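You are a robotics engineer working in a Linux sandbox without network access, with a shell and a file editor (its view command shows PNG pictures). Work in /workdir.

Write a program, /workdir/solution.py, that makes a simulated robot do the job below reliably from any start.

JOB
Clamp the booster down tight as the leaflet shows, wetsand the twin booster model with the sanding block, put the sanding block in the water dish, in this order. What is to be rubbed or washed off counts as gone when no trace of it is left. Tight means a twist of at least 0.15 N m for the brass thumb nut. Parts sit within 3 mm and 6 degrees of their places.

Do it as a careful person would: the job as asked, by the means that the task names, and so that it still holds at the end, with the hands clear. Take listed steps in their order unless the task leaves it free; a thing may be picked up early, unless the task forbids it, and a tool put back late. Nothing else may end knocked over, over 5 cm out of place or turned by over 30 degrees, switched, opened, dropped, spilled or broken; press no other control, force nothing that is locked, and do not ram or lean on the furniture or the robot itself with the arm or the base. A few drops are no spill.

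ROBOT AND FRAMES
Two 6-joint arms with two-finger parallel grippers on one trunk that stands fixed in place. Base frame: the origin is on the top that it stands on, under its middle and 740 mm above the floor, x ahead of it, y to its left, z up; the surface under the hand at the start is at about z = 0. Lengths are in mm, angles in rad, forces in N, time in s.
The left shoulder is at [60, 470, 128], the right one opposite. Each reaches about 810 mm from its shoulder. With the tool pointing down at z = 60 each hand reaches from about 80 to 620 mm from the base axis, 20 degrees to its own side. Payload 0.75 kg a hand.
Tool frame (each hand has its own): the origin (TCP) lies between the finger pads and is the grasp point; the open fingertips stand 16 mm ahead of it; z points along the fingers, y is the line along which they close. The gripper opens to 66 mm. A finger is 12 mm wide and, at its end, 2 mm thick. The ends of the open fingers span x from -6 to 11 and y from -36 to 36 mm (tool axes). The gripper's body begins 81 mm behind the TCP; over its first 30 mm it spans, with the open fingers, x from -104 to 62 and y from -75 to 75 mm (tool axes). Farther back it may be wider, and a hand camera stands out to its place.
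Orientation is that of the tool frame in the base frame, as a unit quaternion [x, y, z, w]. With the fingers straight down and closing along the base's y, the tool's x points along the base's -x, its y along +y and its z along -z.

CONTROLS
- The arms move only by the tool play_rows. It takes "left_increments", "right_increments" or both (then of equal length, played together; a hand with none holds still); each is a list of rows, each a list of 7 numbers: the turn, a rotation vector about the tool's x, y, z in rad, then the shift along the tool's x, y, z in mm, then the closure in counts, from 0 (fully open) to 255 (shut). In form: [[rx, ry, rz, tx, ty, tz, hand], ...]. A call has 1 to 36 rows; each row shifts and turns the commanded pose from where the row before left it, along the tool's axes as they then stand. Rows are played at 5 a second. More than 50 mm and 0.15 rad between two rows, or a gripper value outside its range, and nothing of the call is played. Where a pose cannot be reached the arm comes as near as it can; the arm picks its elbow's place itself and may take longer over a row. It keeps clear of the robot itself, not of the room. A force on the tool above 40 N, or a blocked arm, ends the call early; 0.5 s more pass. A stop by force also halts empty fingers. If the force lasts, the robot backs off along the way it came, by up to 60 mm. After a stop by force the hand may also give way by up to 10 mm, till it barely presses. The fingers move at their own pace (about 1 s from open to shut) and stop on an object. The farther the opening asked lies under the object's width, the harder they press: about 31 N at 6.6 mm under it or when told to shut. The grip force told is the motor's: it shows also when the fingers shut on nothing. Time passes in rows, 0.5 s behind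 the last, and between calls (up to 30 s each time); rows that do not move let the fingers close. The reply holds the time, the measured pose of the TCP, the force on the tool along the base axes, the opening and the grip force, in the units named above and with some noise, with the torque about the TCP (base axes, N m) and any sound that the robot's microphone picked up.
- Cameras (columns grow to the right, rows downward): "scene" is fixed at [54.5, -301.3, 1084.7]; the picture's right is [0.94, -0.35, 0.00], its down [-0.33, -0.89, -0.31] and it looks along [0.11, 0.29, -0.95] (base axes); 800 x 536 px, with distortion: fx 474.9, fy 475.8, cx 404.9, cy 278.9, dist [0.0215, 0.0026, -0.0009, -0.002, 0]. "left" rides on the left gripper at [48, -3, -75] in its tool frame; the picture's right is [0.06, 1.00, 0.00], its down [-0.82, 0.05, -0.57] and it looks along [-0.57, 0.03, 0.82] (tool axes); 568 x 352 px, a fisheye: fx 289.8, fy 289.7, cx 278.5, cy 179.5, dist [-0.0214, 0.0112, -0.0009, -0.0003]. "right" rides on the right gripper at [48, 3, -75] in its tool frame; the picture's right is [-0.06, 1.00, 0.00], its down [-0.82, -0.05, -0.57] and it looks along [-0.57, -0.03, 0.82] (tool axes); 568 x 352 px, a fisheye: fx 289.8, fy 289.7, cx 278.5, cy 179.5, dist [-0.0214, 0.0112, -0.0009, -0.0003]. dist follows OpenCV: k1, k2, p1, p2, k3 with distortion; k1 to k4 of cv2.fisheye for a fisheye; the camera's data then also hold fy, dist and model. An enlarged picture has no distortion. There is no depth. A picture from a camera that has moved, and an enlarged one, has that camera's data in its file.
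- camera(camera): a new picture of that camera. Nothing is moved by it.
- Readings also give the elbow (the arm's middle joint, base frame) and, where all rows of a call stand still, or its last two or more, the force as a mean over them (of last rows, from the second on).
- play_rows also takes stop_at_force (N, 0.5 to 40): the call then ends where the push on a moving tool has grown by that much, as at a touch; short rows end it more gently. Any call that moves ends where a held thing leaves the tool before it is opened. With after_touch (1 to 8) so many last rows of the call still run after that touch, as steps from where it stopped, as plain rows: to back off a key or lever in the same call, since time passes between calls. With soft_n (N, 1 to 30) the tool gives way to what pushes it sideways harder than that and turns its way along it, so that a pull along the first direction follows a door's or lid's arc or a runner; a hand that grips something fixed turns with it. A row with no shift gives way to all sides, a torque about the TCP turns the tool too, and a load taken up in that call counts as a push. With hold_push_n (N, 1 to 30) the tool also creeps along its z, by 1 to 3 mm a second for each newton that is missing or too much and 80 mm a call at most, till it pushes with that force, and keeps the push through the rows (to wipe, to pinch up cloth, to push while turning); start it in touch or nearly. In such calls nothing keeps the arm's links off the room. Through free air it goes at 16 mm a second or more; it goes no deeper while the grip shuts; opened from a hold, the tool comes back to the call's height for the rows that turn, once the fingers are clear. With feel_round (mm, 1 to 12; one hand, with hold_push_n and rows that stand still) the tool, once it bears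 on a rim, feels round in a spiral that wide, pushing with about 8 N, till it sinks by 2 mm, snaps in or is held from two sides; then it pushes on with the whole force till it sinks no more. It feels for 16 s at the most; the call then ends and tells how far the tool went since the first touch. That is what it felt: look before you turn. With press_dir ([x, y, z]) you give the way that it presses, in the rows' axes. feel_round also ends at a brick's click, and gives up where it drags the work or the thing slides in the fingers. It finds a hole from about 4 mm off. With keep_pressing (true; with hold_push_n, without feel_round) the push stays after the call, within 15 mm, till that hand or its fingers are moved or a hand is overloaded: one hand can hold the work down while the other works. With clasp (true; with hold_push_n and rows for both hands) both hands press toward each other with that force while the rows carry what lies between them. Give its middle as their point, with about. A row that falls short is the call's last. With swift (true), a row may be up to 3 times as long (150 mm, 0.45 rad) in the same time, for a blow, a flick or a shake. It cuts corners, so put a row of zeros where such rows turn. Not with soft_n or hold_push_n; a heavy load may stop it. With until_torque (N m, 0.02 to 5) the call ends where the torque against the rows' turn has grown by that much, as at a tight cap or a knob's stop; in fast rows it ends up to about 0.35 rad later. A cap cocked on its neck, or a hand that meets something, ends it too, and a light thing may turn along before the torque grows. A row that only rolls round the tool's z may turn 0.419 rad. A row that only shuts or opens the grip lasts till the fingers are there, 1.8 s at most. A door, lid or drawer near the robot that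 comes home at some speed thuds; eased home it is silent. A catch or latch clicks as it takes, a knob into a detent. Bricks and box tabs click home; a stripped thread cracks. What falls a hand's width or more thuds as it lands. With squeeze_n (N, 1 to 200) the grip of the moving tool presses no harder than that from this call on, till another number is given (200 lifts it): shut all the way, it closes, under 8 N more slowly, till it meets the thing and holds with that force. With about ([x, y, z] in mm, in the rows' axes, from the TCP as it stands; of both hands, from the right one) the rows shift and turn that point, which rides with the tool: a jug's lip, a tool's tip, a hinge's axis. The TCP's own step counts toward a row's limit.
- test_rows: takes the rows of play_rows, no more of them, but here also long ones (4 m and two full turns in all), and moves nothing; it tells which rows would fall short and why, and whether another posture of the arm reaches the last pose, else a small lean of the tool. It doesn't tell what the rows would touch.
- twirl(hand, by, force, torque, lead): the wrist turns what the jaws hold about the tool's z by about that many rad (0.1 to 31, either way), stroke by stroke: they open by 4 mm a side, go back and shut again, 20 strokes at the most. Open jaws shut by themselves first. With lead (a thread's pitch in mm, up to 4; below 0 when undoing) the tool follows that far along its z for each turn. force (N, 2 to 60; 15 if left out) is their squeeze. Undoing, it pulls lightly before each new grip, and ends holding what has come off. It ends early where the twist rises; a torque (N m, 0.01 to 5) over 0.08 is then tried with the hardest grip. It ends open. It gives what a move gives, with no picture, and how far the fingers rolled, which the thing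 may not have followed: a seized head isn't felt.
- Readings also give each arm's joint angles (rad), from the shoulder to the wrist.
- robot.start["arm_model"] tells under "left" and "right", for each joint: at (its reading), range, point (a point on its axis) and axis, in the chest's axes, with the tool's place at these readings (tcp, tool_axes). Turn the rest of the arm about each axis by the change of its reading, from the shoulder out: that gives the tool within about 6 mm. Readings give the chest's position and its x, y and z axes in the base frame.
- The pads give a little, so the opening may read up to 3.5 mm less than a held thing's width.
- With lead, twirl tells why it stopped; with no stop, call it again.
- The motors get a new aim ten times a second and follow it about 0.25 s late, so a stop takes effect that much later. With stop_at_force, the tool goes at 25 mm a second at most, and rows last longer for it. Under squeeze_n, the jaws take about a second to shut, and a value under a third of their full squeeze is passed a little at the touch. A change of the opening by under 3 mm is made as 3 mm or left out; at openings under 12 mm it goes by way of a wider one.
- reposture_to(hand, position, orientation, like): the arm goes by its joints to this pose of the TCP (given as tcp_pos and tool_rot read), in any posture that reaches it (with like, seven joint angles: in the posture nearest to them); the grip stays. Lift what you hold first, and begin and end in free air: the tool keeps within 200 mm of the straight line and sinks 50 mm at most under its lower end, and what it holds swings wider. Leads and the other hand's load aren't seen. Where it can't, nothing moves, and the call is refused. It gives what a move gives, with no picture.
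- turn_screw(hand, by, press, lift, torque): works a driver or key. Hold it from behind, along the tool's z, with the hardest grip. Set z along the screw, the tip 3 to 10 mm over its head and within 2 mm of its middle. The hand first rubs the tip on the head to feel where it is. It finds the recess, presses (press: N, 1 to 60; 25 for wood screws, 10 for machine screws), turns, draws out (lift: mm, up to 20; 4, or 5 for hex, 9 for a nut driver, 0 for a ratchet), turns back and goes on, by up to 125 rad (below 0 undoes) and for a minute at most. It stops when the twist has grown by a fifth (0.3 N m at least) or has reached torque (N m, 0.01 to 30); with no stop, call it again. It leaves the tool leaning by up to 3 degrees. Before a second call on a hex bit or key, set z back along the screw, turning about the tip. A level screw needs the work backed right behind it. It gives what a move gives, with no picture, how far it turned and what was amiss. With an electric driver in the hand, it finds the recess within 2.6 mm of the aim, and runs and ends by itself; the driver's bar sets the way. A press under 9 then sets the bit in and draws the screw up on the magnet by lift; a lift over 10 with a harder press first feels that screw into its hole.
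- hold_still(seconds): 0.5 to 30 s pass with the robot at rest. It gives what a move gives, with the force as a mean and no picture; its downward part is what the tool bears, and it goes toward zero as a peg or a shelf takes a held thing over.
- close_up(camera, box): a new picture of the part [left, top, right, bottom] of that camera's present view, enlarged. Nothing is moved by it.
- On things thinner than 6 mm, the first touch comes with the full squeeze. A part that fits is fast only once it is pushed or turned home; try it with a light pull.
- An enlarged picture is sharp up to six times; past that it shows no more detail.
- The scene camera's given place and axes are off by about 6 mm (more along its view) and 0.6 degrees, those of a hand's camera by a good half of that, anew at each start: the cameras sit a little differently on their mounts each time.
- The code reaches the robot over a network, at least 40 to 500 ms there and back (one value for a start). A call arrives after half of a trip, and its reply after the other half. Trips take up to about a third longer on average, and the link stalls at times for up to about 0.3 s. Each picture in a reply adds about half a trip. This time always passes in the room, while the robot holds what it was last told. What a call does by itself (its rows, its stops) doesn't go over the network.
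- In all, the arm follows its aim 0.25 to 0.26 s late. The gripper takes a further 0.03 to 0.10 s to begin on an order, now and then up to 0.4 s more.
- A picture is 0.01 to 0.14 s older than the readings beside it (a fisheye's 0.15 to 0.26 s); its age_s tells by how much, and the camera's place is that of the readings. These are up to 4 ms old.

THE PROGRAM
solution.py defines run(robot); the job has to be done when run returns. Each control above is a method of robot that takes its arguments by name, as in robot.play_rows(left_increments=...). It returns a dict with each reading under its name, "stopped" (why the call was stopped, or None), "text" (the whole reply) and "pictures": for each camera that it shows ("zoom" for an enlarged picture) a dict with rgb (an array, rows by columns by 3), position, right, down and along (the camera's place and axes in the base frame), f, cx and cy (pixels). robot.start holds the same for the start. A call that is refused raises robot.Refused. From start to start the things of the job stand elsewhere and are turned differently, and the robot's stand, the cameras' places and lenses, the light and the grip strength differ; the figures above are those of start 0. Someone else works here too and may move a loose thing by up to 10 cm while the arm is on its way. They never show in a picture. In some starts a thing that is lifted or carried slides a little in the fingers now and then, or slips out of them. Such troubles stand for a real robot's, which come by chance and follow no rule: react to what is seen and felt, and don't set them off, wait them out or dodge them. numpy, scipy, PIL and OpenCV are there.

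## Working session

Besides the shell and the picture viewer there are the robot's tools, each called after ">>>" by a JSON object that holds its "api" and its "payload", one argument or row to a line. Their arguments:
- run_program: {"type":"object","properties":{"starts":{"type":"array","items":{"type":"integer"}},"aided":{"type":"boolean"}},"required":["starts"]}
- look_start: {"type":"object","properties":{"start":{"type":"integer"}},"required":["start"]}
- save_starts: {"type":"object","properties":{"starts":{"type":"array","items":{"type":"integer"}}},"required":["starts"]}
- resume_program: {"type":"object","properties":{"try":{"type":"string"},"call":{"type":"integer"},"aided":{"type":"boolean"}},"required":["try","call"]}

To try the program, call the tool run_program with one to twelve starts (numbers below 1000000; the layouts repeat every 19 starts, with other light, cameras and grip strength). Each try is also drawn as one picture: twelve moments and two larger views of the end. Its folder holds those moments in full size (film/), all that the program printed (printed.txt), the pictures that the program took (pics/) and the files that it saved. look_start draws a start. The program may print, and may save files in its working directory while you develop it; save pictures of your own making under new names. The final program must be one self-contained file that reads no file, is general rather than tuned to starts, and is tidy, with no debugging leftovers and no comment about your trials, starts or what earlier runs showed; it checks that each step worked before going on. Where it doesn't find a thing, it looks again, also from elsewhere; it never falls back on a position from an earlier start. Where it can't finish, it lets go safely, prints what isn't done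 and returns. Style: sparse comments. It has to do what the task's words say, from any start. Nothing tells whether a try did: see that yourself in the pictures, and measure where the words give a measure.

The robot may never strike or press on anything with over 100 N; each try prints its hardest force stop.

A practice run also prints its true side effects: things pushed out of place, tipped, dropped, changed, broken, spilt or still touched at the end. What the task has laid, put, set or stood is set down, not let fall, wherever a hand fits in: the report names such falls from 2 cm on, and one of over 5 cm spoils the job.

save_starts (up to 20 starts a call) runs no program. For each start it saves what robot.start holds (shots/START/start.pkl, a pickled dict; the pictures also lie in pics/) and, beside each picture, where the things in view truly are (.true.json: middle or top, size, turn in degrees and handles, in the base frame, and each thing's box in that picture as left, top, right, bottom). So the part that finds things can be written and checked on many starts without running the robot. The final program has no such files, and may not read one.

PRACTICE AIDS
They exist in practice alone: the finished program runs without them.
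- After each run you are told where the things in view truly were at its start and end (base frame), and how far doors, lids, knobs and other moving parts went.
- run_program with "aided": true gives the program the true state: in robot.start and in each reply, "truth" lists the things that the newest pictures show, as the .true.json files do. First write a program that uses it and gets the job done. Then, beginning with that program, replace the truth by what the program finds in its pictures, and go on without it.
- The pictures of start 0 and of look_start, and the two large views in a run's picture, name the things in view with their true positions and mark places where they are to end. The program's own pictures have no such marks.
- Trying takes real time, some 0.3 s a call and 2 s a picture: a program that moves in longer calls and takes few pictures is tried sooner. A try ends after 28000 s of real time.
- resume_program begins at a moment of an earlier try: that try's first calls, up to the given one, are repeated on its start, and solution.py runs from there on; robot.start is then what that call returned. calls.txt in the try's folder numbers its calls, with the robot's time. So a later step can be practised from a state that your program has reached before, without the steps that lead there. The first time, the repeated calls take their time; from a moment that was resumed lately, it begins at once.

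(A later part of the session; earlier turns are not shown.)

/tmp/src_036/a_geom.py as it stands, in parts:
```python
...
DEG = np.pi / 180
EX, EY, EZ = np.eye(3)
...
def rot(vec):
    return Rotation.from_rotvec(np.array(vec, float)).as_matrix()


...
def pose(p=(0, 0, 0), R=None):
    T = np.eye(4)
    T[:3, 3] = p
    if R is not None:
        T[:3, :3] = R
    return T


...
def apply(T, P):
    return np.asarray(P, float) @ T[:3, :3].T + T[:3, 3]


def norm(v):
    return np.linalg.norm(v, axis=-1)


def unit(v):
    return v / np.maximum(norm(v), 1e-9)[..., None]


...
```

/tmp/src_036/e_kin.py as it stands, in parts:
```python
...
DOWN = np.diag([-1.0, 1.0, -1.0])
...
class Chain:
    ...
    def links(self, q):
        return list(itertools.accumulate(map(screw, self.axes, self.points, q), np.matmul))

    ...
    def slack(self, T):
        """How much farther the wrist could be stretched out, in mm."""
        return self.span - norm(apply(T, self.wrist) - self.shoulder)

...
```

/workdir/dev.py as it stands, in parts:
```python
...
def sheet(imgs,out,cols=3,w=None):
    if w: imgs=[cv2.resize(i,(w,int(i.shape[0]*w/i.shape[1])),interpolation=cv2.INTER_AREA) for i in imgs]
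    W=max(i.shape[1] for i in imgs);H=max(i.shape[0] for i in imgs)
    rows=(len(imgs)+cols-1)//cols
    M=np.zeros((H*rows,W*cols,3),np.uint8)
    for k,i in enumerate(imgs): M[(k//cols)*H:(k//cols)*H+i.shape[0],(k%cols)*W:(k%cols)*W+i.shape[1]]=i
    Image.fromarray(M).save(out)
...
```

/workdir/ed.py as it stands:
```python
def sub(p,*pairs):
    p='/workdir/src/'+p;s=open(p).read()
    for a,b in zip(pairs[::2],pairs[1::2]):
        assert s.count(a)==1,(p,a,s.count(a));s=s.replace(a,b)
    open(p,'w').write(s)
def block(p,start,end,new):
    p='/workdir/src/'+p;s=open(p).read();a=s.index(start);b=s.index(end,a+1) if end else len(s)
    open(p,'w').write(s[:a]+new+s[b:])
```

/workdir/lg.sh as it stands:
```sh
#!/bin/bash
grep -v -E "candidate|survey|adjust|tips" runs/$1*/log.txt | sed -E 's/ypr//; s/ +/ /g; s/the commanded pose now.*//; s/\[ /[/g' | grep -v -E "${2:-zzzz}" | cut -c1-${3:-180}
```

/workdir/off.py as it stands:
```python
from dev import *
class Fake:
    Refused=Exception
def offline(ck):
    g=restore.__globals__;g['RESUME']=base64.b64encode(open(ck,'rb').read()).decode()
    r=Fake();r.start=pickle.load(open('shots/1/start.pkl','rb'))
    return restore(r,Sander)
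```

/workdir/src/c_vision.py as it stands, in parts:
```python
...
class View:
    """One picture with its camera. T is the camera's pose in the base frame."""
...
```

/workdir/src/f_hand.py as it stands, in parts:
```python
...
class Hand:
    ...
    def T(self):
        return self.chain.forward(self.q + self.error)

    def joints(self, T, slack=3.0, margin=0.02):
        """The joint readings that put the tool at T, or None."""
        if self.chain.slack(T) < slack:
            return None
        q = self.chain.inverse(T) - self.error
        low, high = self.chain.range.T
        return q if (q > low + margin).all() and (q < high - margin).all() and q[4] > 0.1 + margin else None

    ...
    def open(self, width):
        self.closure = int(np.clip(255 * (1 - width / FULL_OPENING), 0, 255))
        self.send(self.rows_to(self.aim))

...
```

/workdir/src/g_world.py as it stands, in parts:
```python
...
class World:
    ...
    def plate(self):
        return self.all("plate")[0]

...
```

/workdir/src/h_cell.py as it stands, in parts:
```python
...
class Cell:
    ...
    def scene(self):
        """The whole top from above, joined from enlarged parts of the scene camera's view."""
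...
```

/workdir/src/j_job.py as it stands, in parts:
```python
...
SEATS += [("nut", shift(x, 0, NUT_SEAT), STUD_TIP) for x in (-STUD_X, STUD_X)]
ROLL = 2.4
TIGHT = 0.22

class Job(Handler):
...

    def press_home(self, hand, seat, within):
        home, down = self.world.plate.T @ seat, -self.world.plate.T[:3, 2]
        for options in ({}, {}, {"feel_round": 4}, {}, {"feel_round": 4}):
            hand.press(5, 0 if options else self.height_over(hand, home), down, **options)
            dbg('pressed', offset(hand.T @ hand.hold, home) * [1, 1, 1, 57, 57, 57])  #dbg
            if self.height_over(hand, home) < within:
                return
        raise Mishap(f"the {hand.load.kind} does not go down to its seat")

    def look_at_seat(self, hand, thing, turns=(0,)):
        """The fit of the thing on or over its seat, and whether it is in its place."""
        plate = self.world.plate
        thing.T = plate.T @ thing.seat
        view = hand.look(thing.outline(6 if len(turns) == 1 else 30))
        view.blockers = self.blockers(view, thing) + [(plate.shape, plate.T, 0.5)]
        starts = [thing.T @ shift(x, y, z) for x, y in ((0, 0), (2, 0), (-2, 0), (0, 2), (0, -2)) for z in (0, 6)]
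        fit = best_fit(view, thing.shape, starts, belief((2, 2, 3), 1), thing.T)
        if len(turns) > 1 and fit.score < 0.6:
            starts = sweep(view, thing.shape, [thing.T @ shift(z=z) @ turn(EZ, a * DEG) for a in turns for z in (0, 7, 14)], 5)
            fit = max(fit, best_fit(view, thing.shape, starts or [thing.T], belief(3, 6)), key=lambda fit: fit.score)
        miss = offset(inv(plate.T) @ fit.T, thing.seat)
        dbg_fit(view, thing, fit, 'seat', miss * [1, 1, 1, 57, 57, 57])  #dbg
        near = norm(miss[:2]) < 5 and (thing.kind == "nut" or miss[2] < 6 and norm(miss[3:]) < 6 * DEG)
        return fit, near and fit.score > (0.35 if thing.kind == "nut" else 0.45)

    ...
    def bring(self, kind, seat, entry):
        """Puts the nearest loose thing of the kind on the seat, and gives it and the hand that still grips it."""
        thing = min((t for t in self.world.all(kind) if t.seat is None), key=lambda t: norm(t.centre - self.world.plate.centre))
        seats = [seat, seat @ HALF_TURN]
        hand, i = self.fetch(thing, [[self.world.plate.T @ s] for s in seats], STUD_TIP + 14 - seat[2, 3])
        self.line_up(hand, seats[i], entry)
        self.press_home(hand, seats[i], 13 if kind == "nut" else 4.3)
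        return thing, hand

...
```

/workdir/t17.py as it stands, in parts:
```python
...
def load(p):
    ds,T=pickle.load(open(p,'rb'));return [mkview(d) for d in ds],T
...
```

```bash
cd /workdir && ./lg.sh 041_start120 "rub|settle|rose|opened|resynced| hold |stop_at" 170 | tail -n +12
```

```text
[68] direct saddle right 0 1.9999999999999982
[76] fit saddle 0.92/1.00 [120.9 -53.5 0.3] [174.6 0.2 0.4] moved [-0.2 1.3 -0.3]
[78] fit saddle 0.89/1.00 [120.5 -53.3 0.5] [174.6 0.1 0.2] moved [-0.4 0.1 0.5]
[85] shut 13.2 32.8 [-1.2 -1.8 1. ]
[92] fit plate 0.70/0.22 [284.7 -225.3 7. ] [9.1 -0.6 -0.2] moved [0.7 2.3 0.1]
[94] fit plate 0.70/0.22 [284.6 -225.4 7.6] [9.2 -0.7 -0.3] moved [-0.1 -0.1 0.7]
[100] r {'hold_push_n': 5} at [283.5 -224.3 46.3] f [-0.9, -2.1, 3.2] gap 13.2 
[100] pressed [-0.3 -0.8 2.5 -0.2 0.4 -0.1]
[105] fit saddle 0.84/1.00 seat [0.2 -0.6 1.6 -0.1 -0.5 -0. ]
[105] CHECKPOINT fitting a saddle t 174.8 cpu 24
[105] direct saddle right -10 6.7346971604487464
[110] fit saddle 0.86/0.99 [320.2 80.4 7.1] [131.1 -0. 0.1] moved [-1. -0.2 -0.2]
[112] fit saddle 0.84/1.00 [319.8 80.8 8.2] [131.2 0.2 0. ] moved [-0.1 0.6 0.2]
[118] shut 13.4 32.9 [-1. -0.2 -1.2]
[125] fit plate 0.86/0.22 [285.4 -225.3 8.4] [9.3 -0.8 -0.6] moved [0.8 0.1 0.8]
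[127] fit plate 0.86/0.24 [285.4 -225.1 8.6] [9.3 -0.8 -0.6] moved [0.1 0.2 0.2]
[133] r {'hold_push_n': 5} at [189.5 -239.2 61.4] f [0.0, -0.2, 3.6] gap 13.4 
[133] pressed [-1.6 0.2 19.9 -0.2 0.3 0.3]
[134] r {'hold_push_n': 5} at [190.1 -238.9 42.3] f [-1.9, -5.4, 17.9] gap 13.4 
[134] pressed [-1. 0.6 0.8 -0.1 0.4 0.4]
[139] fit saddle 0.80/0.77 seat [-0. 0.8 1.1 0. -0.1 0.2]
[139] CHECKPOINT fitting a saddle t 234.2 cpu 26
[139] via saddle left 0 [140. 80. 0.] [0. 0. 0.]
[147] fit saddle 0.94/1.00 [146. 180.2 0.1] [150.9 0.2 0.5] moved [-1.4 1.3 -0.5]
[149] fit saddle 0.95/1.00 [145.8 180.3 0.2] [150.8 0.2 0.5] moved [-0.2 -0.1 0.2]
[155] shut 13.4 32.3 [-1.4 0.3 -0.3]
[164] l {'hold_push_n': 3} at [140. 76.1 20.6] f [-0.2, -0.8, 2.4] gap 13.4 
[164] set down, above by 0.1692188894867357
[168] direct saddle right 0 2.353004964843742
[176] fit saddle 0.92/1.00 [140.7 79.6 0.2] [0.3 -0.6 -0.4] moved [0.5 0.4 0.1]
[178] fit saddle 0.92/1.00 [140.3 79.4 0.4] [0.3 -0.4 -0.5] moved [-0.3 -0.4 0.4]
[185] shut 13.2 33.0 [-0.4 1.7 0.3]
[192] fit plate 0.68/0.14 [284.6 -228. 7. ] [9.4 -1.7 -0.7] moved [-0.9 -2.8 -1.6]
[194] fit plate 0.64/0.16 [284.7 -227.7 5.2] [9.7 -1.3 -0.2] moved [0.1 0.2 -1.9]
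[200] r {'hold_push_n': 5} at [375.3 -207.1 72.8] f [-1.2, -1.3, 2.5] gap 13.2 
[200] pressed [-1.1 -0.4 30.5 -0.1 -0. 0.4]
[201] r {'hold_push_n': 5} at [375.5 -206.8 51.3] f [-2.0, -0.5, 3.6] gap 13.2 
[201] pressed [-0.9 -0.1 9. 0.1 0. 0.5]
[202] r {'hold_push_n': 5, 'feel_round': 4} at [374.8 -206.6 43.9] f [6.4, 0.2, 6.4] gap 13.2 the right tool went since the first touch: [-0.7, 0.3, -4.0]
[202] pressed [-1.6 -0.1 1.7 -0.3 -0.4 -1.4]
[207] fit saddle 0.81/0.81 seat [-0.4 0.5 2.6 0.1 0.5 -0.5]
[207] CHECKPOINT fitting a saddle t 373.0 cpu 34
[207] direct booster right 20 9.404814400507977
[212] fit booster 0.64/0.51 [427.6 98.4 8.1] [-90.1 0.4 -4.6] moved [-2.3 1.3 0. ]
[214] fit booster 0.69/0.43 [428.8 98.7 8.1] [-90.1 0.1 -2.8] moved [-0. 0.4 -0.1]
[221] shut 28.8 32.5 [-0.5 1.6 -1. ]
[228] fit plate 0.62/0.21 [285. -228.6 6.1] [9.5 -0.7 0.1] moved [0.4 -0.9 1. ]
[238] r {'hold_push_n': 5} at [326. -243.8 65.7] f [0.0, -0.4, 2.7] gap 29.0 
[238] pressed [-1.9 0.1 13.5 -0.5 0.1 0.3]
[239] r {'hold_push_n': 5} at [327.1 -243.5 56.3] f [0.9, 0.2, 3.1] gap 29.0 
[239] pressed [-0.8 0.4 4. -0.3 -0.1 0.3]
[244] fit booster 0.49/0.48 seat [-0.7 1.8 4.2 -0.3 -0.7 -0.3]
[244] CHECKPOINT fitting a booster t 434.4 cpu 36
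[244] via bar left 0 [240. 60. 8.] [0. 0. 0.]
[252] fit bar 0.93/0.56 [292.8 207.1 7.8] [36.8 -0.9 0.4] moved [-0.9 1.9 -0.4]
[254] fit bar 0.92/0.62 [293.8 207.7 8.3] [36.8 -4.4 0.3] moved [0.9 0.6 0.4]
[259] shut 13.2 32.8 [-0.8 -0.3 0.1]
[268] l {'hold_push_n': 3} at [240.9 56.4 38.3] f [0.8, -1.2, 3.7] gap 13.2 
[268] set down, above by 0.15070874823991076
[272] direct bar right 0 1.4645496330840473
[280] fit bar 0.86/0.61 [241.4 58.2 8. ] [0.1 -0.6 -0.5] moved [0.5 -0.7 -0.1]
[282] fit bar 0.86/0.61 [241.2 58. 8.2] [0.1 -0.3 -1.1] moved [-0.1 -0.3 0.2]
[290] shut 13.2 33.3 [-0.3 1.5 -2.4]
[297] fit plate 0.81/0.20 [285.2 -225. 6.2] [9.4 -0.7 -0.2] moved [0.2 3.6 0.1]
[299] fit plate 0.84/0.19 [285.2 -225.1 6.3] [9.4 -0.7 -0.2] moved [-0.1 -0.1 0.1]
[305] r {'hold_push_n': 5} at [189.1 -236.2 85.4] f [-1.5, -0.3, 7.6] gap 13.2 
[305] pressed [-0.4 0.8 2.9 0.2 -0.2 0.6]
[310] fit bar 0.91/0.56 seat [0.4 -0.3 4.5 -0.8 -0.2 0.5]
[310] CHECKPOINT fitting a bar t 544.4 cpu 44
[310] via bar left 0 [180. 80. 0.] [0. 0. 0.]
[318] fit bar 0.91/0.57 [186. 245.1 2.8] [91.3 -0. -6.3] moved [-0.7 1.9 -2.2]
[320] fit bar 0.86/0.61 [186.1 244.5 2.9] [91.2 0.8 -6.2] moved [0. -0.6 0.2]
[324] shut 13.2 32.7 [-1.9 -0.9 0.8]
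[333] l {'hold_push_n': 3} at [178.7 78. 30. ] f [1.6, -2.4, 5.0] gap 13.2 
[333] set down, above by -1.097731946425455
[337] direct bar right 0 3.3424292819656287
[345] fit bar 0.86/0.67 [177.8 79.7 0.2] [-0.1 2.4 -0.1] moved [-1.1 0.6 1.3]
[347] fit bar 0.84/0.60 [179.2 79.6 0. ] [-0.1 -0.8 -0.2] moved [0.9 -0.1 0. ]
[356] shut 13.2 33.0 [-1. 2.6 0.7]
[363] fit plate 0.69/0.11 [284.2 -227.5 9.8] [9.4 -1.1 -0.4] moved [-1. -2.4 3.5]
[365] fit plate 0.70/0.16 [284.6 -226.7 8.7] [9.5 -1. -0.2] moved [0.4 0.8 -1. ]
[368] r {'hold_push_n': 5} at [375.5 -205. 112.6] f [-0.8, -0.5, 1.5] gap 13.2 
[368] pressed [-0.2 0.5 21.8 -0.2 0. 0.1]
[369] r {'hold_push_n': 5} at [375.5 -205.2 112.3] f [-0.4, 0.3, 7.9] gap 13.2 
[369] pressed [-0.2 0.3 21.5 -0.2 0. 0.1]
[370] r {'hold_push_n': 5, 'feel_round': 4} at [375.1 -205.8 89.3] f [-2.2, -0.7, 2.6] gap 13.2 the right tool went since the first touch: [-0.2, -0.5, -22.6] stopped in 
[370] pressed [-0.5 -0.1 -1.5 -0.1 -0.2 0.4]
[375] fit bar 0.88/0.57 seat [0.1 -0.8 -0.2 0.1 -0.4 0.8]
[375] CHECKPOINT fitting a bar t 660.2 cpu 53
[375] direct nut right 0 0.0
[380] fit nut 0.77/0.81 [472.3 -211.9 8.7] [2. 0.1 1. ] moved [-1. -0. 1.4]
[382] fit nut 0.73/0.80 [472.3 -211.7 8.3] [1.5 0.4 0.8] moved [-0.1 0.3 -0.3]
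[390] shut 25.2 33.2 [-0.7 0.3 0.2]
[397] fit plate 0.86/0.17 [285.6 -225.2 6.3] [9.4 -0.7 -0.2] moved [1. 1.6 -2.5]
[399] fit plate 0.85/0.18 [285.7 -224.9 6.3] [9.4 -0.7 -0.2] moved [0.1 0.3 0. ]
[402] r {'hold_push_n': 5} at [190.6 -240.1 115.5] f [-1.9, -4.0, 7.0] gap 25.0 
[402] pressed [-0. -0.2 18.4 0.1 0. -0.1]
[403] r {'hold_push_n': 5} at [190.2 -240.2 115.4] f [-0.4, -3.6, 6.3] gap 25.0 
[403] pressed [-0.4 -0.3 18.3 0.1 0. -0.1]
[404] r {'hold_push_n': 5, 'feel_round': 4} at [190.2 -239.7 108.9] f [-0.9, -2.2, -0.8] gap 24.7 the right tool went since the first touch: [-0.2, 0.4, -6.5] stopped in 
[404] pressed [-0.6 -0. 11.8 -0.3 0.3 -0.1]
[405] r {'until_torque': 0.3, 'hold_push_n': 2} at [189.9 -241.2 107.3] f [-1.7, -2.6, 2.1] gap 24.7 
[405] nut 3.1 at [189.9 -241.2 107.3] f [-1.7, -2.6, 2.1] twist 0.09 24.7
[410] r {'until_torque': 0.3, 'hold_push_n': 2} at [189.5 -238.2 102.7] f [-1.8, 0.2, 6.1] gap 24.7 
[410] nut 7.9 at [189.5 -238.2 102.7] f [-1.8, 0.2, 6.1] twist 0.02 24.7
[415] nut 12.7 at [190.1 -239.8 99.2] f [-2.0, -0.3, 3.7] twist 0.10 25.0
[419] nut 17.4 at [189.9 -239.3 98. ] f [1.3, 1.7, 0.4] twist 0.05 24.7
[423] nut 22.2 at [190. -239.9 97.7] f [0.7, 1.2, 0.2] twist 0.07 25.0
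[427] nut 27.0 at [190. -240.1 97.2] f [1.9, 1.4, -2.5] twist 0.05 25.2
[432] nut 28.4 at [190. -240.9 97.7] f [-0.8, -1.1, 0.4] twist 0.01 25.2
[433] nut 29.8 at [189.5 -240.3 97.5] f [1.3, 1.3, -0.2] twist 0.03 25.2
[434] nut 31.2 at [189.5 -240.3 97.5] f [-0.1, 0.2, 0.0] twist 0.00 25.2
[435] nut 31.8 at [189.7 -240.4 97.4] f [0.2, -0.1, -0.3] twist 0.04 25.2
[439] nut 33.2 at [189.7 -240.7 97.6] f [0.1, 0.6, 0.2] twist 0.02 25.2
[440] nut 34.6 at [189.3 -240.5 97.5] f [-0.6, -0.3, -0.5] twist 0.06 25.2
[441] nut 36.0 at [189.4 -240.4 97.5] f [0.0, 2.2, 0.4] twist 0.05 25.2
[442] nut 36.6 at [189.6 -240.5 97.5] f [1.5, 3.5, -0.3] twist 0.03 25.2
[446] nut 38.0 at [189.6 -240.7 97.9] f [-0.6, -0.3, -0.8] twist 0.05 24.7
[447] nut 39.4 at [188.7 -240.5 97.9] f [-0.3, 1.2, -0.5] twist 0.10 24.7
[448] nut 40.8 at [188.7 -240.1 97.7] f [1.0, 3.0, 0.6] twist 0.24 24.7
[449] nut 41.1 at [188.8 -240. 97.7] f [0.0, 1.7, -0.6] twist 0.27 24.7
[455] nut 41.4 at [190.2 -240.2 98.3] f [2.0, 1.4, 0.1] twist 0.27 24.7
[458] nut 41.8 at [190.5 -240.4 98.4] f [-1.2, -5.2, 0.5] twist 0.31 24.7
[464] CHECKPOINT fitting a nut t 817.5 cpu 56
[464] direct nut right 0 0.0
[469] fit nut 0.76/0.81 [489. -442.5 8.6] [2.3 0. 0.6] moved [-1.6 1.2 1. ]
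[471] fit nut 0.74/0.80 [488.9 -442.3 8. ] [3.1 -0. 0.9] moved [-0.1 0.3 -0.5]
[477] shut 25.2 32.8 [0.1 0.9 0.8]
[484] fit plate 0.74/0.17 [283.6 -226. 8.4] [8.9 -1. -0.2] moved [-2.1 -1.2 2.2]
[486] fit plate 0.75/0.17 [283.8 -226.1 7.3] [8.9 -0.9 -0.4] moved [0.2 -0. -1.1]
[492] r {'hold_push_n': 5} at [377. -209.4 118.1] f [0.5, 0.0, 9.5] gap 25.2 
[492] pressed [1.1 0.7 16.5 0.6 0. -0.1]
[493] r {'hold_push_n': 5} at [377. -209.3 118.1] f [-1.0, -0.4, 7.9] gap 25.2 
[493] pressed [1.1 0.8 16.5 0.6 0. -0.1]
[494] r {'hold_push_n': 5, 'feel_round': 4} at [374.8 -213. 109.3] f [0.2, -0.4, 2.5] gap 25.0 the right tool went since the first touch: [-2.0, -3.7, -8.7] stopped in ro
[494] pressed [-1. -3.1 7.7 0.3 0. 0.6]
[495] r {'until_torque': 0.3, 'hold_push_n': 2} at [374.9 -213. 108.5] f [1.4, 1.5, 2.9] gap 24.7 
[495] nut 3.5 at [374.9 -213. 108.5] f [1.4, 1.5, 2.9] twist 0.03 24.7
[500] r {'until_torque': 0.3, 'hold_push_n': 2} at [375.3 -211.5 106.5] f [0.4, 0.8, 10.1] gap 24.7 
[500] nut 8.2 at [375.3 -211.5 106.5] f [0.4, 0.8, 10.1] twist 0.06 24.7
[505] nut 13.0 at [375.1 -212.1 102.1] f [1.3, 0.9, 0.1] twist -0.01 24.5
[510] nut 17.8 at [374.9 -213.1 100.7] f [-0.5, -1.5, 0.1] twist 0.05 24.7
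[515] nut 22.6 at [375. -214.3 100.6] f [3.5, 2.6, 1.1] twist 0.01 24.7
[520] nut 27.4 at [375. -214.1 100.7] f [-0.5, -0.6, -0.3] twist 0.07 24.7
[525] nut 28.8 at [374.9 -214.8 101.4] f [-2.6, -3.2, 1.2] twist 0.04 24.7
[526] nut 30.2 at [374.4 -214.4 101.5] f [-0.5, 0.1, -0.2] twist 0.04 24.7
[527] nut 31.6 at [374.6 -214.4 101.4] f [2.7, 1.7, 0.3] twist -0.00 24.7
[528] nut 32.2 at [375. -214.4 101.2] f [2.7, 1.4, 0.9] twist -0.00 24.5
[532] nut 33.6 at [374.9 -216.1 101.2] f [-3.1, -2.6, 1.4] twist 0.02 24.5
[533] nut 34.9 at [374. -215.1 101. ] f [-2.2, -2.5, -0.7] twist 0.05 24.7
[534] nut 36.3 at [374.4 -214.6 101. ] f [1.2, 0.1, 0.4] twist 0.03 24.5
[535] nut 37.0 at [374.8 -214.7 101.3] f [2.5, 0.6, -0.4] twist 0.06 24.5
[539] nut 38.3 at [375. -216.8 102.2] f [-2.9, -3.7, 1.2] twist 0.16 24.5
[540] nut 38.7 at [374.8 -216.6 102. ] f [-0.7, -1.7, 2.3] twist 0.18 24.5
[543] nut 39.0 at [374.5 -216.1 101.9] f [-1.1, -3.3, -0.5] twist 0.23 24.7
[546] nut 39.4 at [374.5 -215.8 101.8] f [-1.1, -2.3, -0.4] twist 0.22 24.7
[549] nut 39.7 at [374.6 -215.7 101.7] f [-0.3, -0.7, 3.5] twist 0.32 24.7
[555] CHECKPOINT fitting a nut t 975.6 cpu 59
[560] fit plate 0.87/0.32 [292.8 -228.2 -7.6] [7.4 -0.8 -1.1] moved [9. -2.1 -15. ]
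[560] direct block right 0 0.0
[565] fit block 0.81/1.00 [71.5 -287.2 4.2] [52.1 -2.4 -0.1] moved [0.4 0.3 3.3]
[567] fit block 0.68/1.00 [72.6 -285.2 2.9] [51.5 -8.7 -1.3] moved [1. 1.9 1.4]
[572] shut 25.7 33.0 [0.6 0.6 -0.6]
[579] fit dish 0.68/0.69 [276.3 -463.1 10.2] [-0.1 0.2 -0.2] moved [-0.6 1.2 1.9]
[587] fit plate 0.75/0.15 [284.9 -227.7 6.2] [7.9 -0.9 -0.4] moved [1.1 -1.6 -1.1]
[627] CHECKPOINT zone t 1162.8 cpu 65
[632] fit dish 0.68/0.66 [276. -463. 9.5] [-0.1 0.5 0.2] moved [-0.3 0. -0.8]
[640] fit plate 0.82/0.12 [285. -228.7 5.6] [7.7 -0.9 -0.4] moved [0.1 -0.9 -0.6]
[686] CHECKPOINT zone t 1343.8 cpu 67
[691] fit dish 0.68/0.67 [276.5 -463.1 10. ] [0.2 0.4 0.1] moved [0.5 -0.1 0.5]
[699] fit plate 0.79/0.14 [285. -227.4 6.4] [7.7 -1. -0.4] moved [0.1 1.3 0.8]
[739] CHECKPOINT zone t 1497.1 cpu 68
[744] fit dish 0.68/0.67 [275.8 -463.1 9.9] [0.1 0.5 0.1] moved [-0.6 0. -0.1]
[752] fit plate 0.89/0.11 [284.8 -227.8 5.6] [7.8 -0.8 -0.4] moved [-0.3 -0.4 -0.8]
[797] CHECKPOINT zone t 1682.9 cpu 70
[802] fit plate 0.68/0.32 [286.2 -227.9 3.5] [7.4 -0.8 -0.9] moved [1.4 -0.1 -2.1]
[802] traces [[4.0, 3.0, 3.0, 3.0, 9.0], [6.0, 5.0, 4.0, 11.0, 8.0]]
[802] CHECKPOINT sanding t 1688.0 cpu 70
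[807] fit dish 0.66/0.64 [276.1 -463.8 10.1] [0.2 0.4 -0.4] moved [0.2 -0.7 0.2]
[810] r {'hold_push_n': 2} at [280.6 -462.6 42.2] f [-0.2, -0.9, 2.1] gap 25.7 
[810] in dish, above by 2.1482016337200314
[815] fit block 0.87/0.85 [276.2 -463.2 15.8] [0.2 -5.6 -0.3] moved [-0.3 -0.2 -1.4]
[815] CHECKPOINT putting the block in the dish t 1704.7 cpu 72
[826] END t 1717.1 cpu 72
```

```bash
cd /workdir && cat > e.py <<'E'
from ed import sub
sub('j_job.py',
'''ROLL = 2.4
''','''SEATED = {"saddle": (4.3, 4.3), "booster": (6, 7.5), "bar": (5, 7), "nut": (9.5, 13)}
ROLL = 2.4
''',
'''    def press_home(self, hand, seat, within):
        home, down = self.world.plate.T @ seat, -self.world.plate.T[:3, 2]
        for options in ({}, {}, {"feel_round": 4}, {}, {"feel_round": 4}):
''','''    def press_home(self, hand, seat):
        """Presses the load down, feeling for the way in if it stays high. Having felt, it may end a little higher."""
        home, down = self.world.plate.T @ seat, -self.world.plate.T[:3, 2]
        for number, options in enumerate(({}, {}, {"feel_round": 4}, {}, {"feel_round": 4})):
''',
'''home) < within:''','''home) < SEATED[hand.load.kind][number > 1]:''',
'''seats[i], 13 if kind == "nut" else 4.3)''','''seats[i])''',
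'''miss[2] < 6 and''','''miss[2] < SEATED[thing.kind][1] + 1.5 and''')
E
python e.py; cat > t26.py <<'E'
from dev import *
ims=[]
for d in sorted(glob.glob('shots/*'),key=lambda s:int(s.split('/')[1])):
    s=pickle.load(open(d+'/start.pkl','rb'));p=s['pictures']['scene'];v=View(p)
    odd=v.T[2,2]>-0.85 or norm(v.T[:2,3])>500
    print(d.split('/')[1],v.T[:3,3].round(),v.T[:3,2].round(2),round(v.f[0]),'ODD'*int(odd),end=' | ') if odd or 1 else 0
    if odd: ims.append(v.rgb)
sheet(ims,'v/m.png',2,800)
E
python t26.py | tr '|' '\n' | awk '{print}' | paste - - - | cut -c1-200
```

```text
0 [  54. -301. 1085.] [ 0.1  0.3 -0.9] 475  	 1 [ 112.   17. 1075.] [ 0.1 -0.1 -1. ] 558  	 2 [  -8. -229. 1058.] [ 0.2  0.2 -1. ] 564  
 3 [-134.  -92. 1066.] [ 0.4 -0.  -0.9] 733  	 4 [-127. -186. 1399.] [ 0.2  0.1 -1. ] 733  	 5 [  72.  -98. 1079.] [ 0.1  0.1 -1. ] 446  
 6 [ -55. -381. 1401.] [ 0.2  0.2 -0.9] 685  	 7 [ 105. -129. 1062.] [ 0.1  0.  -1. ] 506  	 8 [  60. -354. 1045.] [ 0.2  0.3 -0.9] 478  
 9 [  68. -105. 1052.] [ 0.2  0.1 -1. ] 434  	 10 [ -52.  -73. 1386.] [ 0.2  0.  -1. ] 733  	 11 [  92. -267. 1099.] [ 0.2  0.2 -1. ] 479  
 12 [  70.  -33. 1066.] [ 0.2 -0.  -1. ] 705  	 13 [  69. -144. 1040.] [ 0.2  0.2 -1. ] 443  	 14 [ 117.    9. 1063.] [ 0.1 -0.1 -1. ] 587  
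 15 [ -61.  139. 1400.] [ 0.2 -0.1 -1. ] 714  	 16 [ -51. -286. 1368.] [ 0.2  0.2 -0.9] 654  	 17 [  48.   45. 1099.] [ 0.2 -0.  -1. ] 569  
 18 [ 107. -371. 1044.] [ 0.1  0.4 -0.9] 513  	 19 [ -55. -448. 1389.] [ 0.2  0.3 -0.9] 683  	 20 [ -74. -128. 1014.] [ 0.4  0.1 -0.9] 577  
 21 [  20.   34. 1100.] [ 0.2 -0.  -1. ] 582  	 38 [  16. -192. 1105.] [ 0.1  0.2 -1. ] 451  	 39 [ -62.   74. 1392.] [ 0.2 -0.1 -1. ] 733  
 40 [  54.  -61. 1101.] [ 0.1  0.1 -1. ] 547  	 109 [-266.  608.  497.] [ 0.5 -0.7 -0.4] 683 ODD 	 200 [ -64. -254. 1362.] [ 0.2  0.2 -0.9] 640  
 201 [-307. -171. 1365.] [ 0.4  0.1 -0.9] 733  	 202 [-735. 2302. 1283.] [ 0.4 -0.8 -0.4] 733 ODD 	 203 [  -6.  125. 1019.] [ 0.3 -0.1 -1. ] 586  
 204 [-181.   68. 1341.] [ 0.3 -0.1 -0.9] 733  	 205 [ -30.   36. 1412.] [ 0.2 -0.  -1. ] 733  	 206 [  -7.  -26. 1051.] [ 0.3 -0.  -1. ] 683  
 207 [ -48. -129. 1431.] [ 0.2  0.1 -1. ] 666  	 208 [  97.  146. 1101.] [ 0.1 -0.2 -1. ] 624  	 209 [ -98. -135. 1450.] [ 0.2  0.1 -1. ] 730  
 210 [ -70.  -54. 1392.] [ 0.3  0.  -1. ] 733  	 211 [  43.   20. 1103.] [ 0.1 -0.  -1. ] 612  	 212 [  -2.   16. 1095.] [ 0.2 -0.1 -1. ] 501  
 213 [ -96. -164. 1044.] [ 0.3  0.1 -0.9] 634  	 214 [  85.   90. 1066.] [ 0.1 -0.1 -1. ] 517  	 215 [ 102. -180. 1098.] [ 0.2  0.2 -1. ] 584  
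 216 [ -43. -208. 1386.] [ 0.2  0.1 -1. ] 703  	 217 [  47. -174. 1092.] [ 0.2  0.2 -1. ] 486  	 218 [ 114. -235. 1040.] [ 0.1  0.2 -1. ] 416  
 219 [ -65. -225. 1367.] [ 0.2  0.2 -0.9] 652  	 220 [ -45. -124. 1446.] [ 0.2  0.  -1. ] 733  	 221 [ -77.   56. 1016.] [ 0.3 -0.1 -0.9] 595  
 222 [-189.  919.  862.] [ 0.4 -0.7 -0.6] 733 ODD 	 223 [ -48.  839. 1002.] [ 0.2 -0.7 -0.7] 733 ODD 	 224 [-157.  -89. 1375.] [ 0.3  0.1 -0.9] 729  
 225 [ -32. -163. 1396.] [ 0.2  0.1 -1. ] 700  	 226 [  81. -241. 1075.] [ 0.1  0.3 -0.9] 488  	 227 [  46.  146. 1094.] [ 0.2 -0.2 -1. ] 621  
 228 [  38. -380. 1054.] [ 0.1  0.4 -0.9] 491  	 229 [  84. -102. 1066.] [ 0.2  0.1 -1. ] 530  	 230 [  27.  250. 1072.] [ 0.1 -0.2 -1. ] 544  
 231 [ -96. -498. 1389.] [ 0.3  0.3 -0.9] 733 ODD 	 232 [   6.  -23. 1083.] [ 0.2 -0.  -1. ] 651  	 233 [-181.   36. 1372.] [ 0.3 -0.1 -0.9] 733  
 234 [  92. -300. 1081.] [ 0.1  0.2 -1. ] 438  	 235 [-119. -147. 1371.] [ 0.3  0.  -1. ] 733  	 236 [-158. -147. 1405.] [ 0.3  0.1 -0.9] 733  
 237 [  32. -260. 1013.] [ 0.2  0.3 -0.9] 418  	 238 [ 118. -210. 1043.] [ 0.1  0.2 -1. ] 423  	 239 [  78. -384. 1068.] [ 0.2  0.3 -0.9] 535  
 240 [ 110.  168. 1057.] [ 0.1 -0.2 -1. ] 493  	 241 [  43.   -8. 1044.] [ 0.2  0.  -1. ] 574  	 242 [ 111.  132. 1046.] [ 0.1 -0.2 -1. ] 547  
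 243 [ 110.  134. 1074.] [ 0.1 -0.1 -1. ] 547  	 244 [ -69. -120. 1019.] [ 0.4  0.1 -0.9] 563  	 245 [-178. -293. 1366.] [ 0.3  0.2 -0.9] 680  
 246 [  34. -300. 1060.] [ 0.2  0.3 -0.9] 493  	 247 [  95.  -69. 1130.] [ 0.1  0.1 -1. ] 443  	 248 [ 111. -309. 1026.] [ 0.1  0.3 -0.9] 424  
 249 [  -2. -215. 1064.] [ 0.2  0.2 -1. ] 528  	 250 [-172.   69. 1408.] [ 0.3 -0.1 -1. ] 714  	 251 [ -20. -149. 1065.] [ 0.2  0.1 -1. ] 606  
 252 [  20.  -27. 1068.] [ 0.2  0.  -1. ] 539  	 253 [ -48. -270. 1056.] [ 0.3  0.2 -0.9] 480  	 254 [ -71. -352. 1357.] [ 0.3  0.2 -0.9] 670  
 255 [  89. -121. 1107.] [ 0.2  0.1 -1. ] 509  	 256 [ 132. -262. 1035.] [ 0.1  0.2 -1. ] 419  	 257 [  62. -215. 1033.] [ 0.2  0.2 -1. ] 422  
 258 [ -62. -111. 1080.] [ 0.2  0.  -1. ] 533  	 	
```

View /workdir/v/m.png

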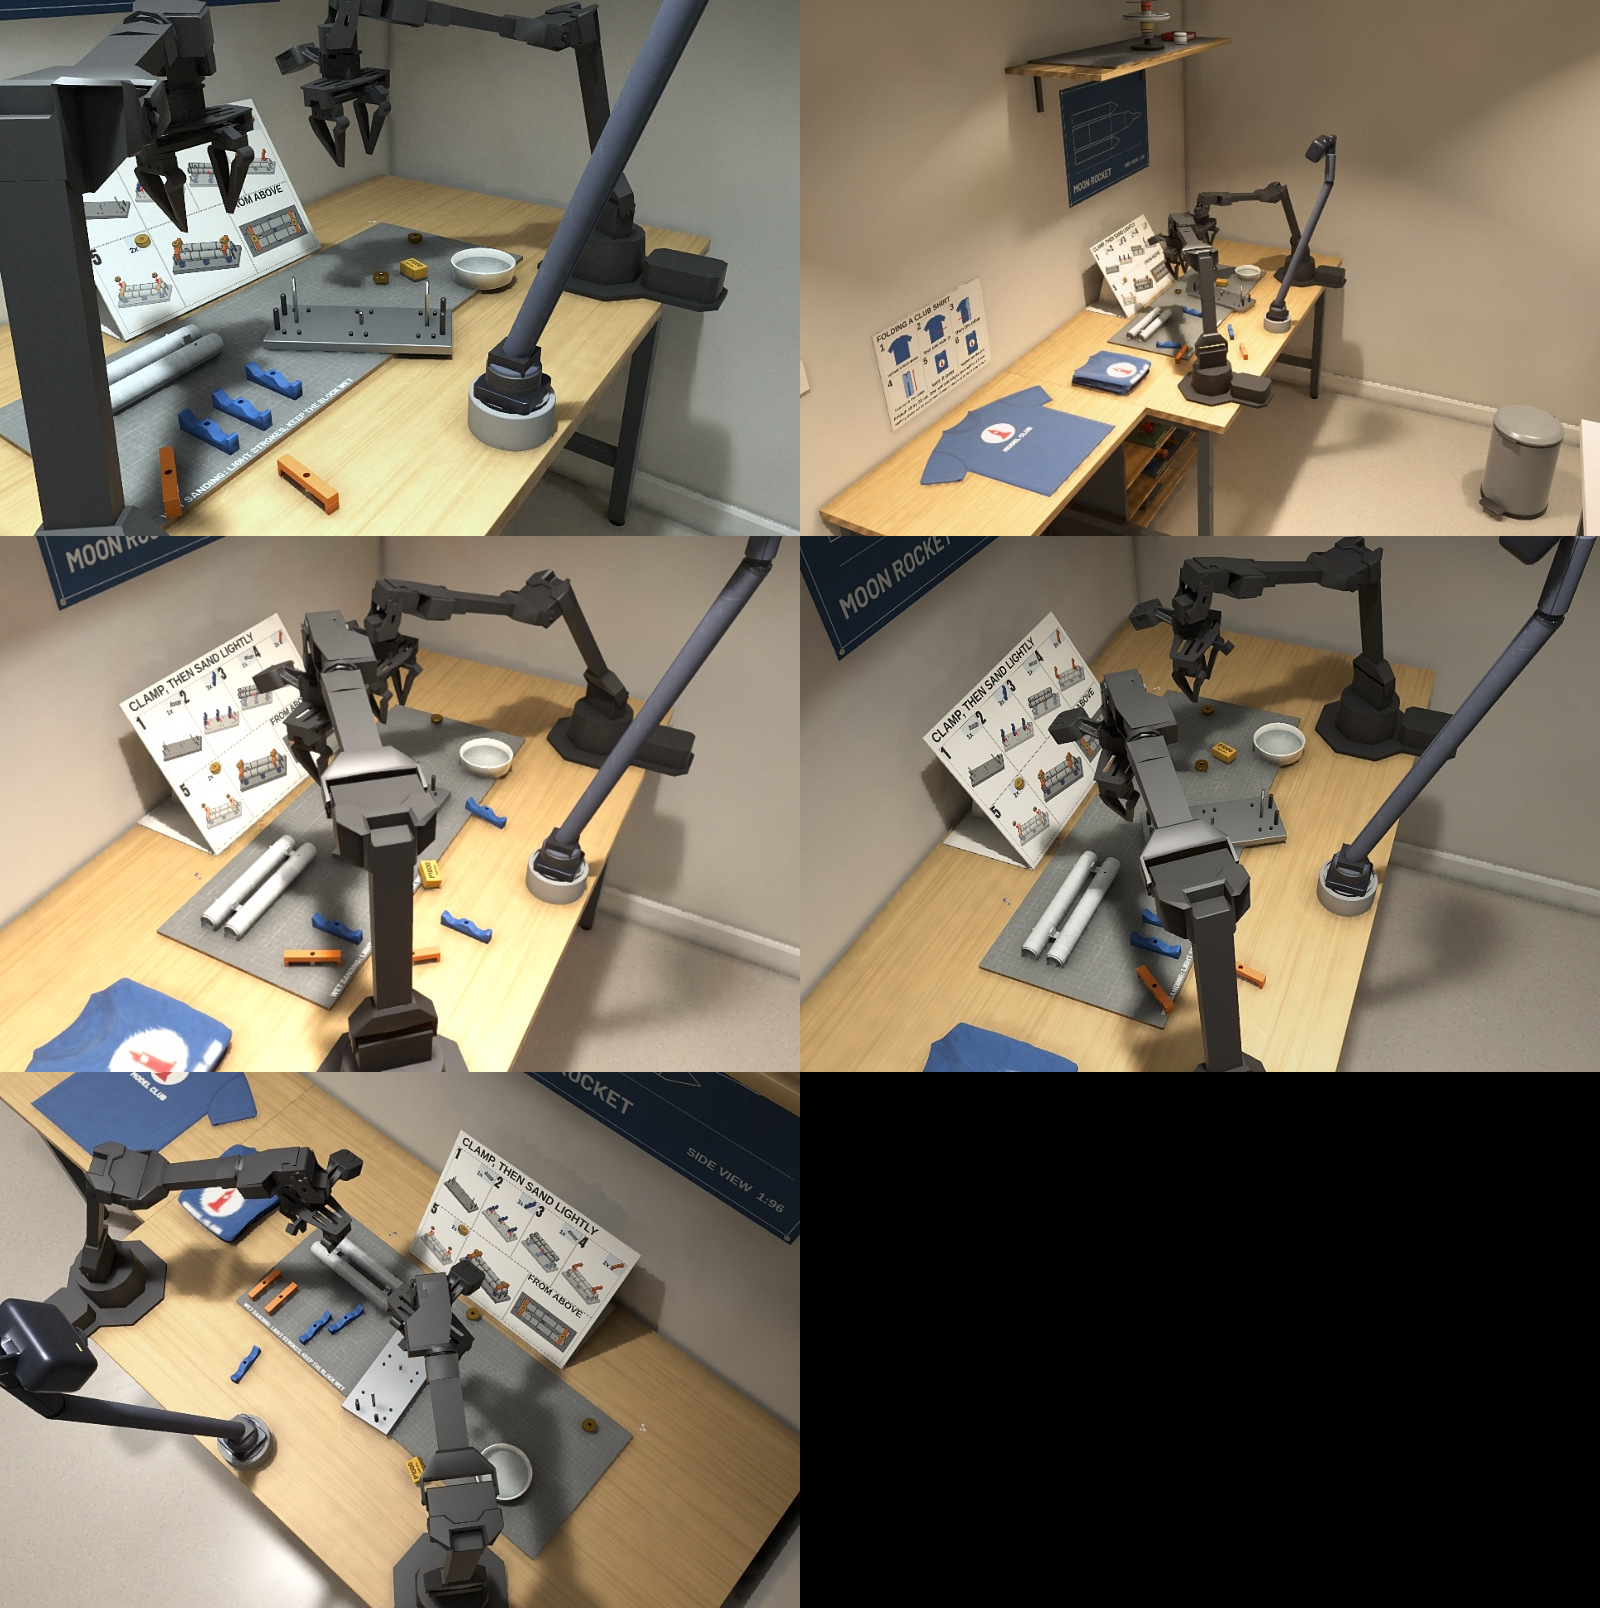

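```bash
cd /workdir && cat > t27.py <<'E'
from off import *
c=offline('runs/036_start110/ck_66.pkl')
print(c.hands[0].chain.span,c.hands[0].chain.wrist)
def fold(hand,deg,r,z=70):
    R = rot(-hand.sign * deg * DEG * EZ)
    return pose(hand.chain.shoulder + R @ (r, 0, z), R @ DOWN)
def dist(hand,T,eye,pt):
    q=hand.joints(T);J=[apply(L,p) for L,p in zip(hand.chain.links(q),hand.chain.points)]+[T[:3,3]]
    P=np.vstack([np.linspace(a,b,8) for a,b in zip(J,J[1:])])
    return norm(np.cross(P-eye,unit(pt-eye))).min()
for s in (109,202,222,223,231,19,18,230):
    st=pickle.load(open(f'shots/{s}/start.pkl','rb'));eye=View(st['pictures']['scene']).T[:3,3]
    tr=json.load(open(glob.glob(f'shots/{s}/pics/*scene.true.json')[0]));tr=tr if isinstance(tr,list) else tr['things']
    pl=np.array([t['centre'] for t in tr if t['name']=='cradle plate'][0])
    print(s,pl,[[round(dist(h,fold(h,d,r),eye,pl)) for d,r in ((0,220),(0,450),(135,220),(160,400),(40,450))] for h in c.hands])
h=c.hands[0]
for r,z,t in itertools.product((100,150,200,250,480,520),(220,260,300,340),(0,)):
    T=fold(h,50,r,z-128);q=h.joints(T);print(r,z,None if q is None else q.round(2),round(h.chain.slack(T)))
E
python t27.py
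```

```text
605.8649382271483 [  -0.1   -0.  -199.7]
109 [269. -61.  52.] [[118, 227, 49, 41, 185], [373, 352, 433, 433, 214]]
202 [ 275. -123.   51.] [[27, 118, 67, 44, 74], [299, 319, 355, 355, 202]]
222 [310.   0.  52.] [[38, 127, 37, 106, 53], [438, 430, 488, 488, 240]]
223 [269. -61.  52.] [[138, 173, 145, 188, 86], [398, 412, 412, 412, 232]]
231 [ 313. -120.   52.] [[609, 635, 599, 640, 345], [242, 246, 255, 292, 102]]
19 [ 321. -135.   52.] [[624, 649, 612, 658, 355], [247, 250, 273, 311, 92]]
18 [310. -50.  52.] [[541, 572, 555, 572, 285], [293, 296, 318, 355, 124]]
230 [260.   0.  52.] [[371, 377, 339, 386, 216], [492, 510, 476, 510, 266]]
100 220 [ 0.9 -0.9  2.3 -0.   1.8 -0. ] 297
100 260 [ 0.9 -0.8  2.1 -0.   1.9 -0. ] 259
100 300 [ 0.9 -0.8  2.  -0.   2.  -0. ] 221
100 340 [ 0.9 -0.7  1.8 -0.   2.1 -0. ] 182
150 220 [ 0.9 -0.7  2.2 -0.   1.7 -0. ] 278
150 260 [ 0.9 -0.7  2.  -0.   1.8 -0. ] 242
150 300 [ 0.9 -0.7  1.9 -0.   1.9 -0. ] 205
150 340 [ 0.9 -0.6  1.7 -0.   2.  -0. ] 168
200 220 [ 0.9 -0.5  2.1 -0.   1.6 -0. ] 252
200 260 [ 0.9 -0.5  1.9 -0.   1.7 -0. ] 218
200 300 [ 0.9 -0.5  1.8 -0.   1.9 -0. ] 184
200 340 [ 0.9 -0.5  1.6 -0.   2.  -0. ] 148
250 220 [ 0.9 -0.4  2.  -0.   1.6 -0. ] 222
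250 260 [ 0.9 -0.3  1.8 -0.   1.7 -0. ] 190
250 300 [ 0.9 -0.3  1.7 -0.   1.8 -0. ] 158
250 340 [ 0.9 -0.3  1.5 -0.   2.  -0. ] 124
480 220 [ 0.9  0.5  1.  -0.   1.8 -0. ] 44
480 260 [ 0.9  0.5  0.7 -0.   1.9 -0. ] 22
480 300 None -1
480 340 None -27
520 220 [ 0.9  0.7  0.6 -0.   1.9 -0. ] 10
520 260 None -11
520 300 None -33
520 340 None -57
```

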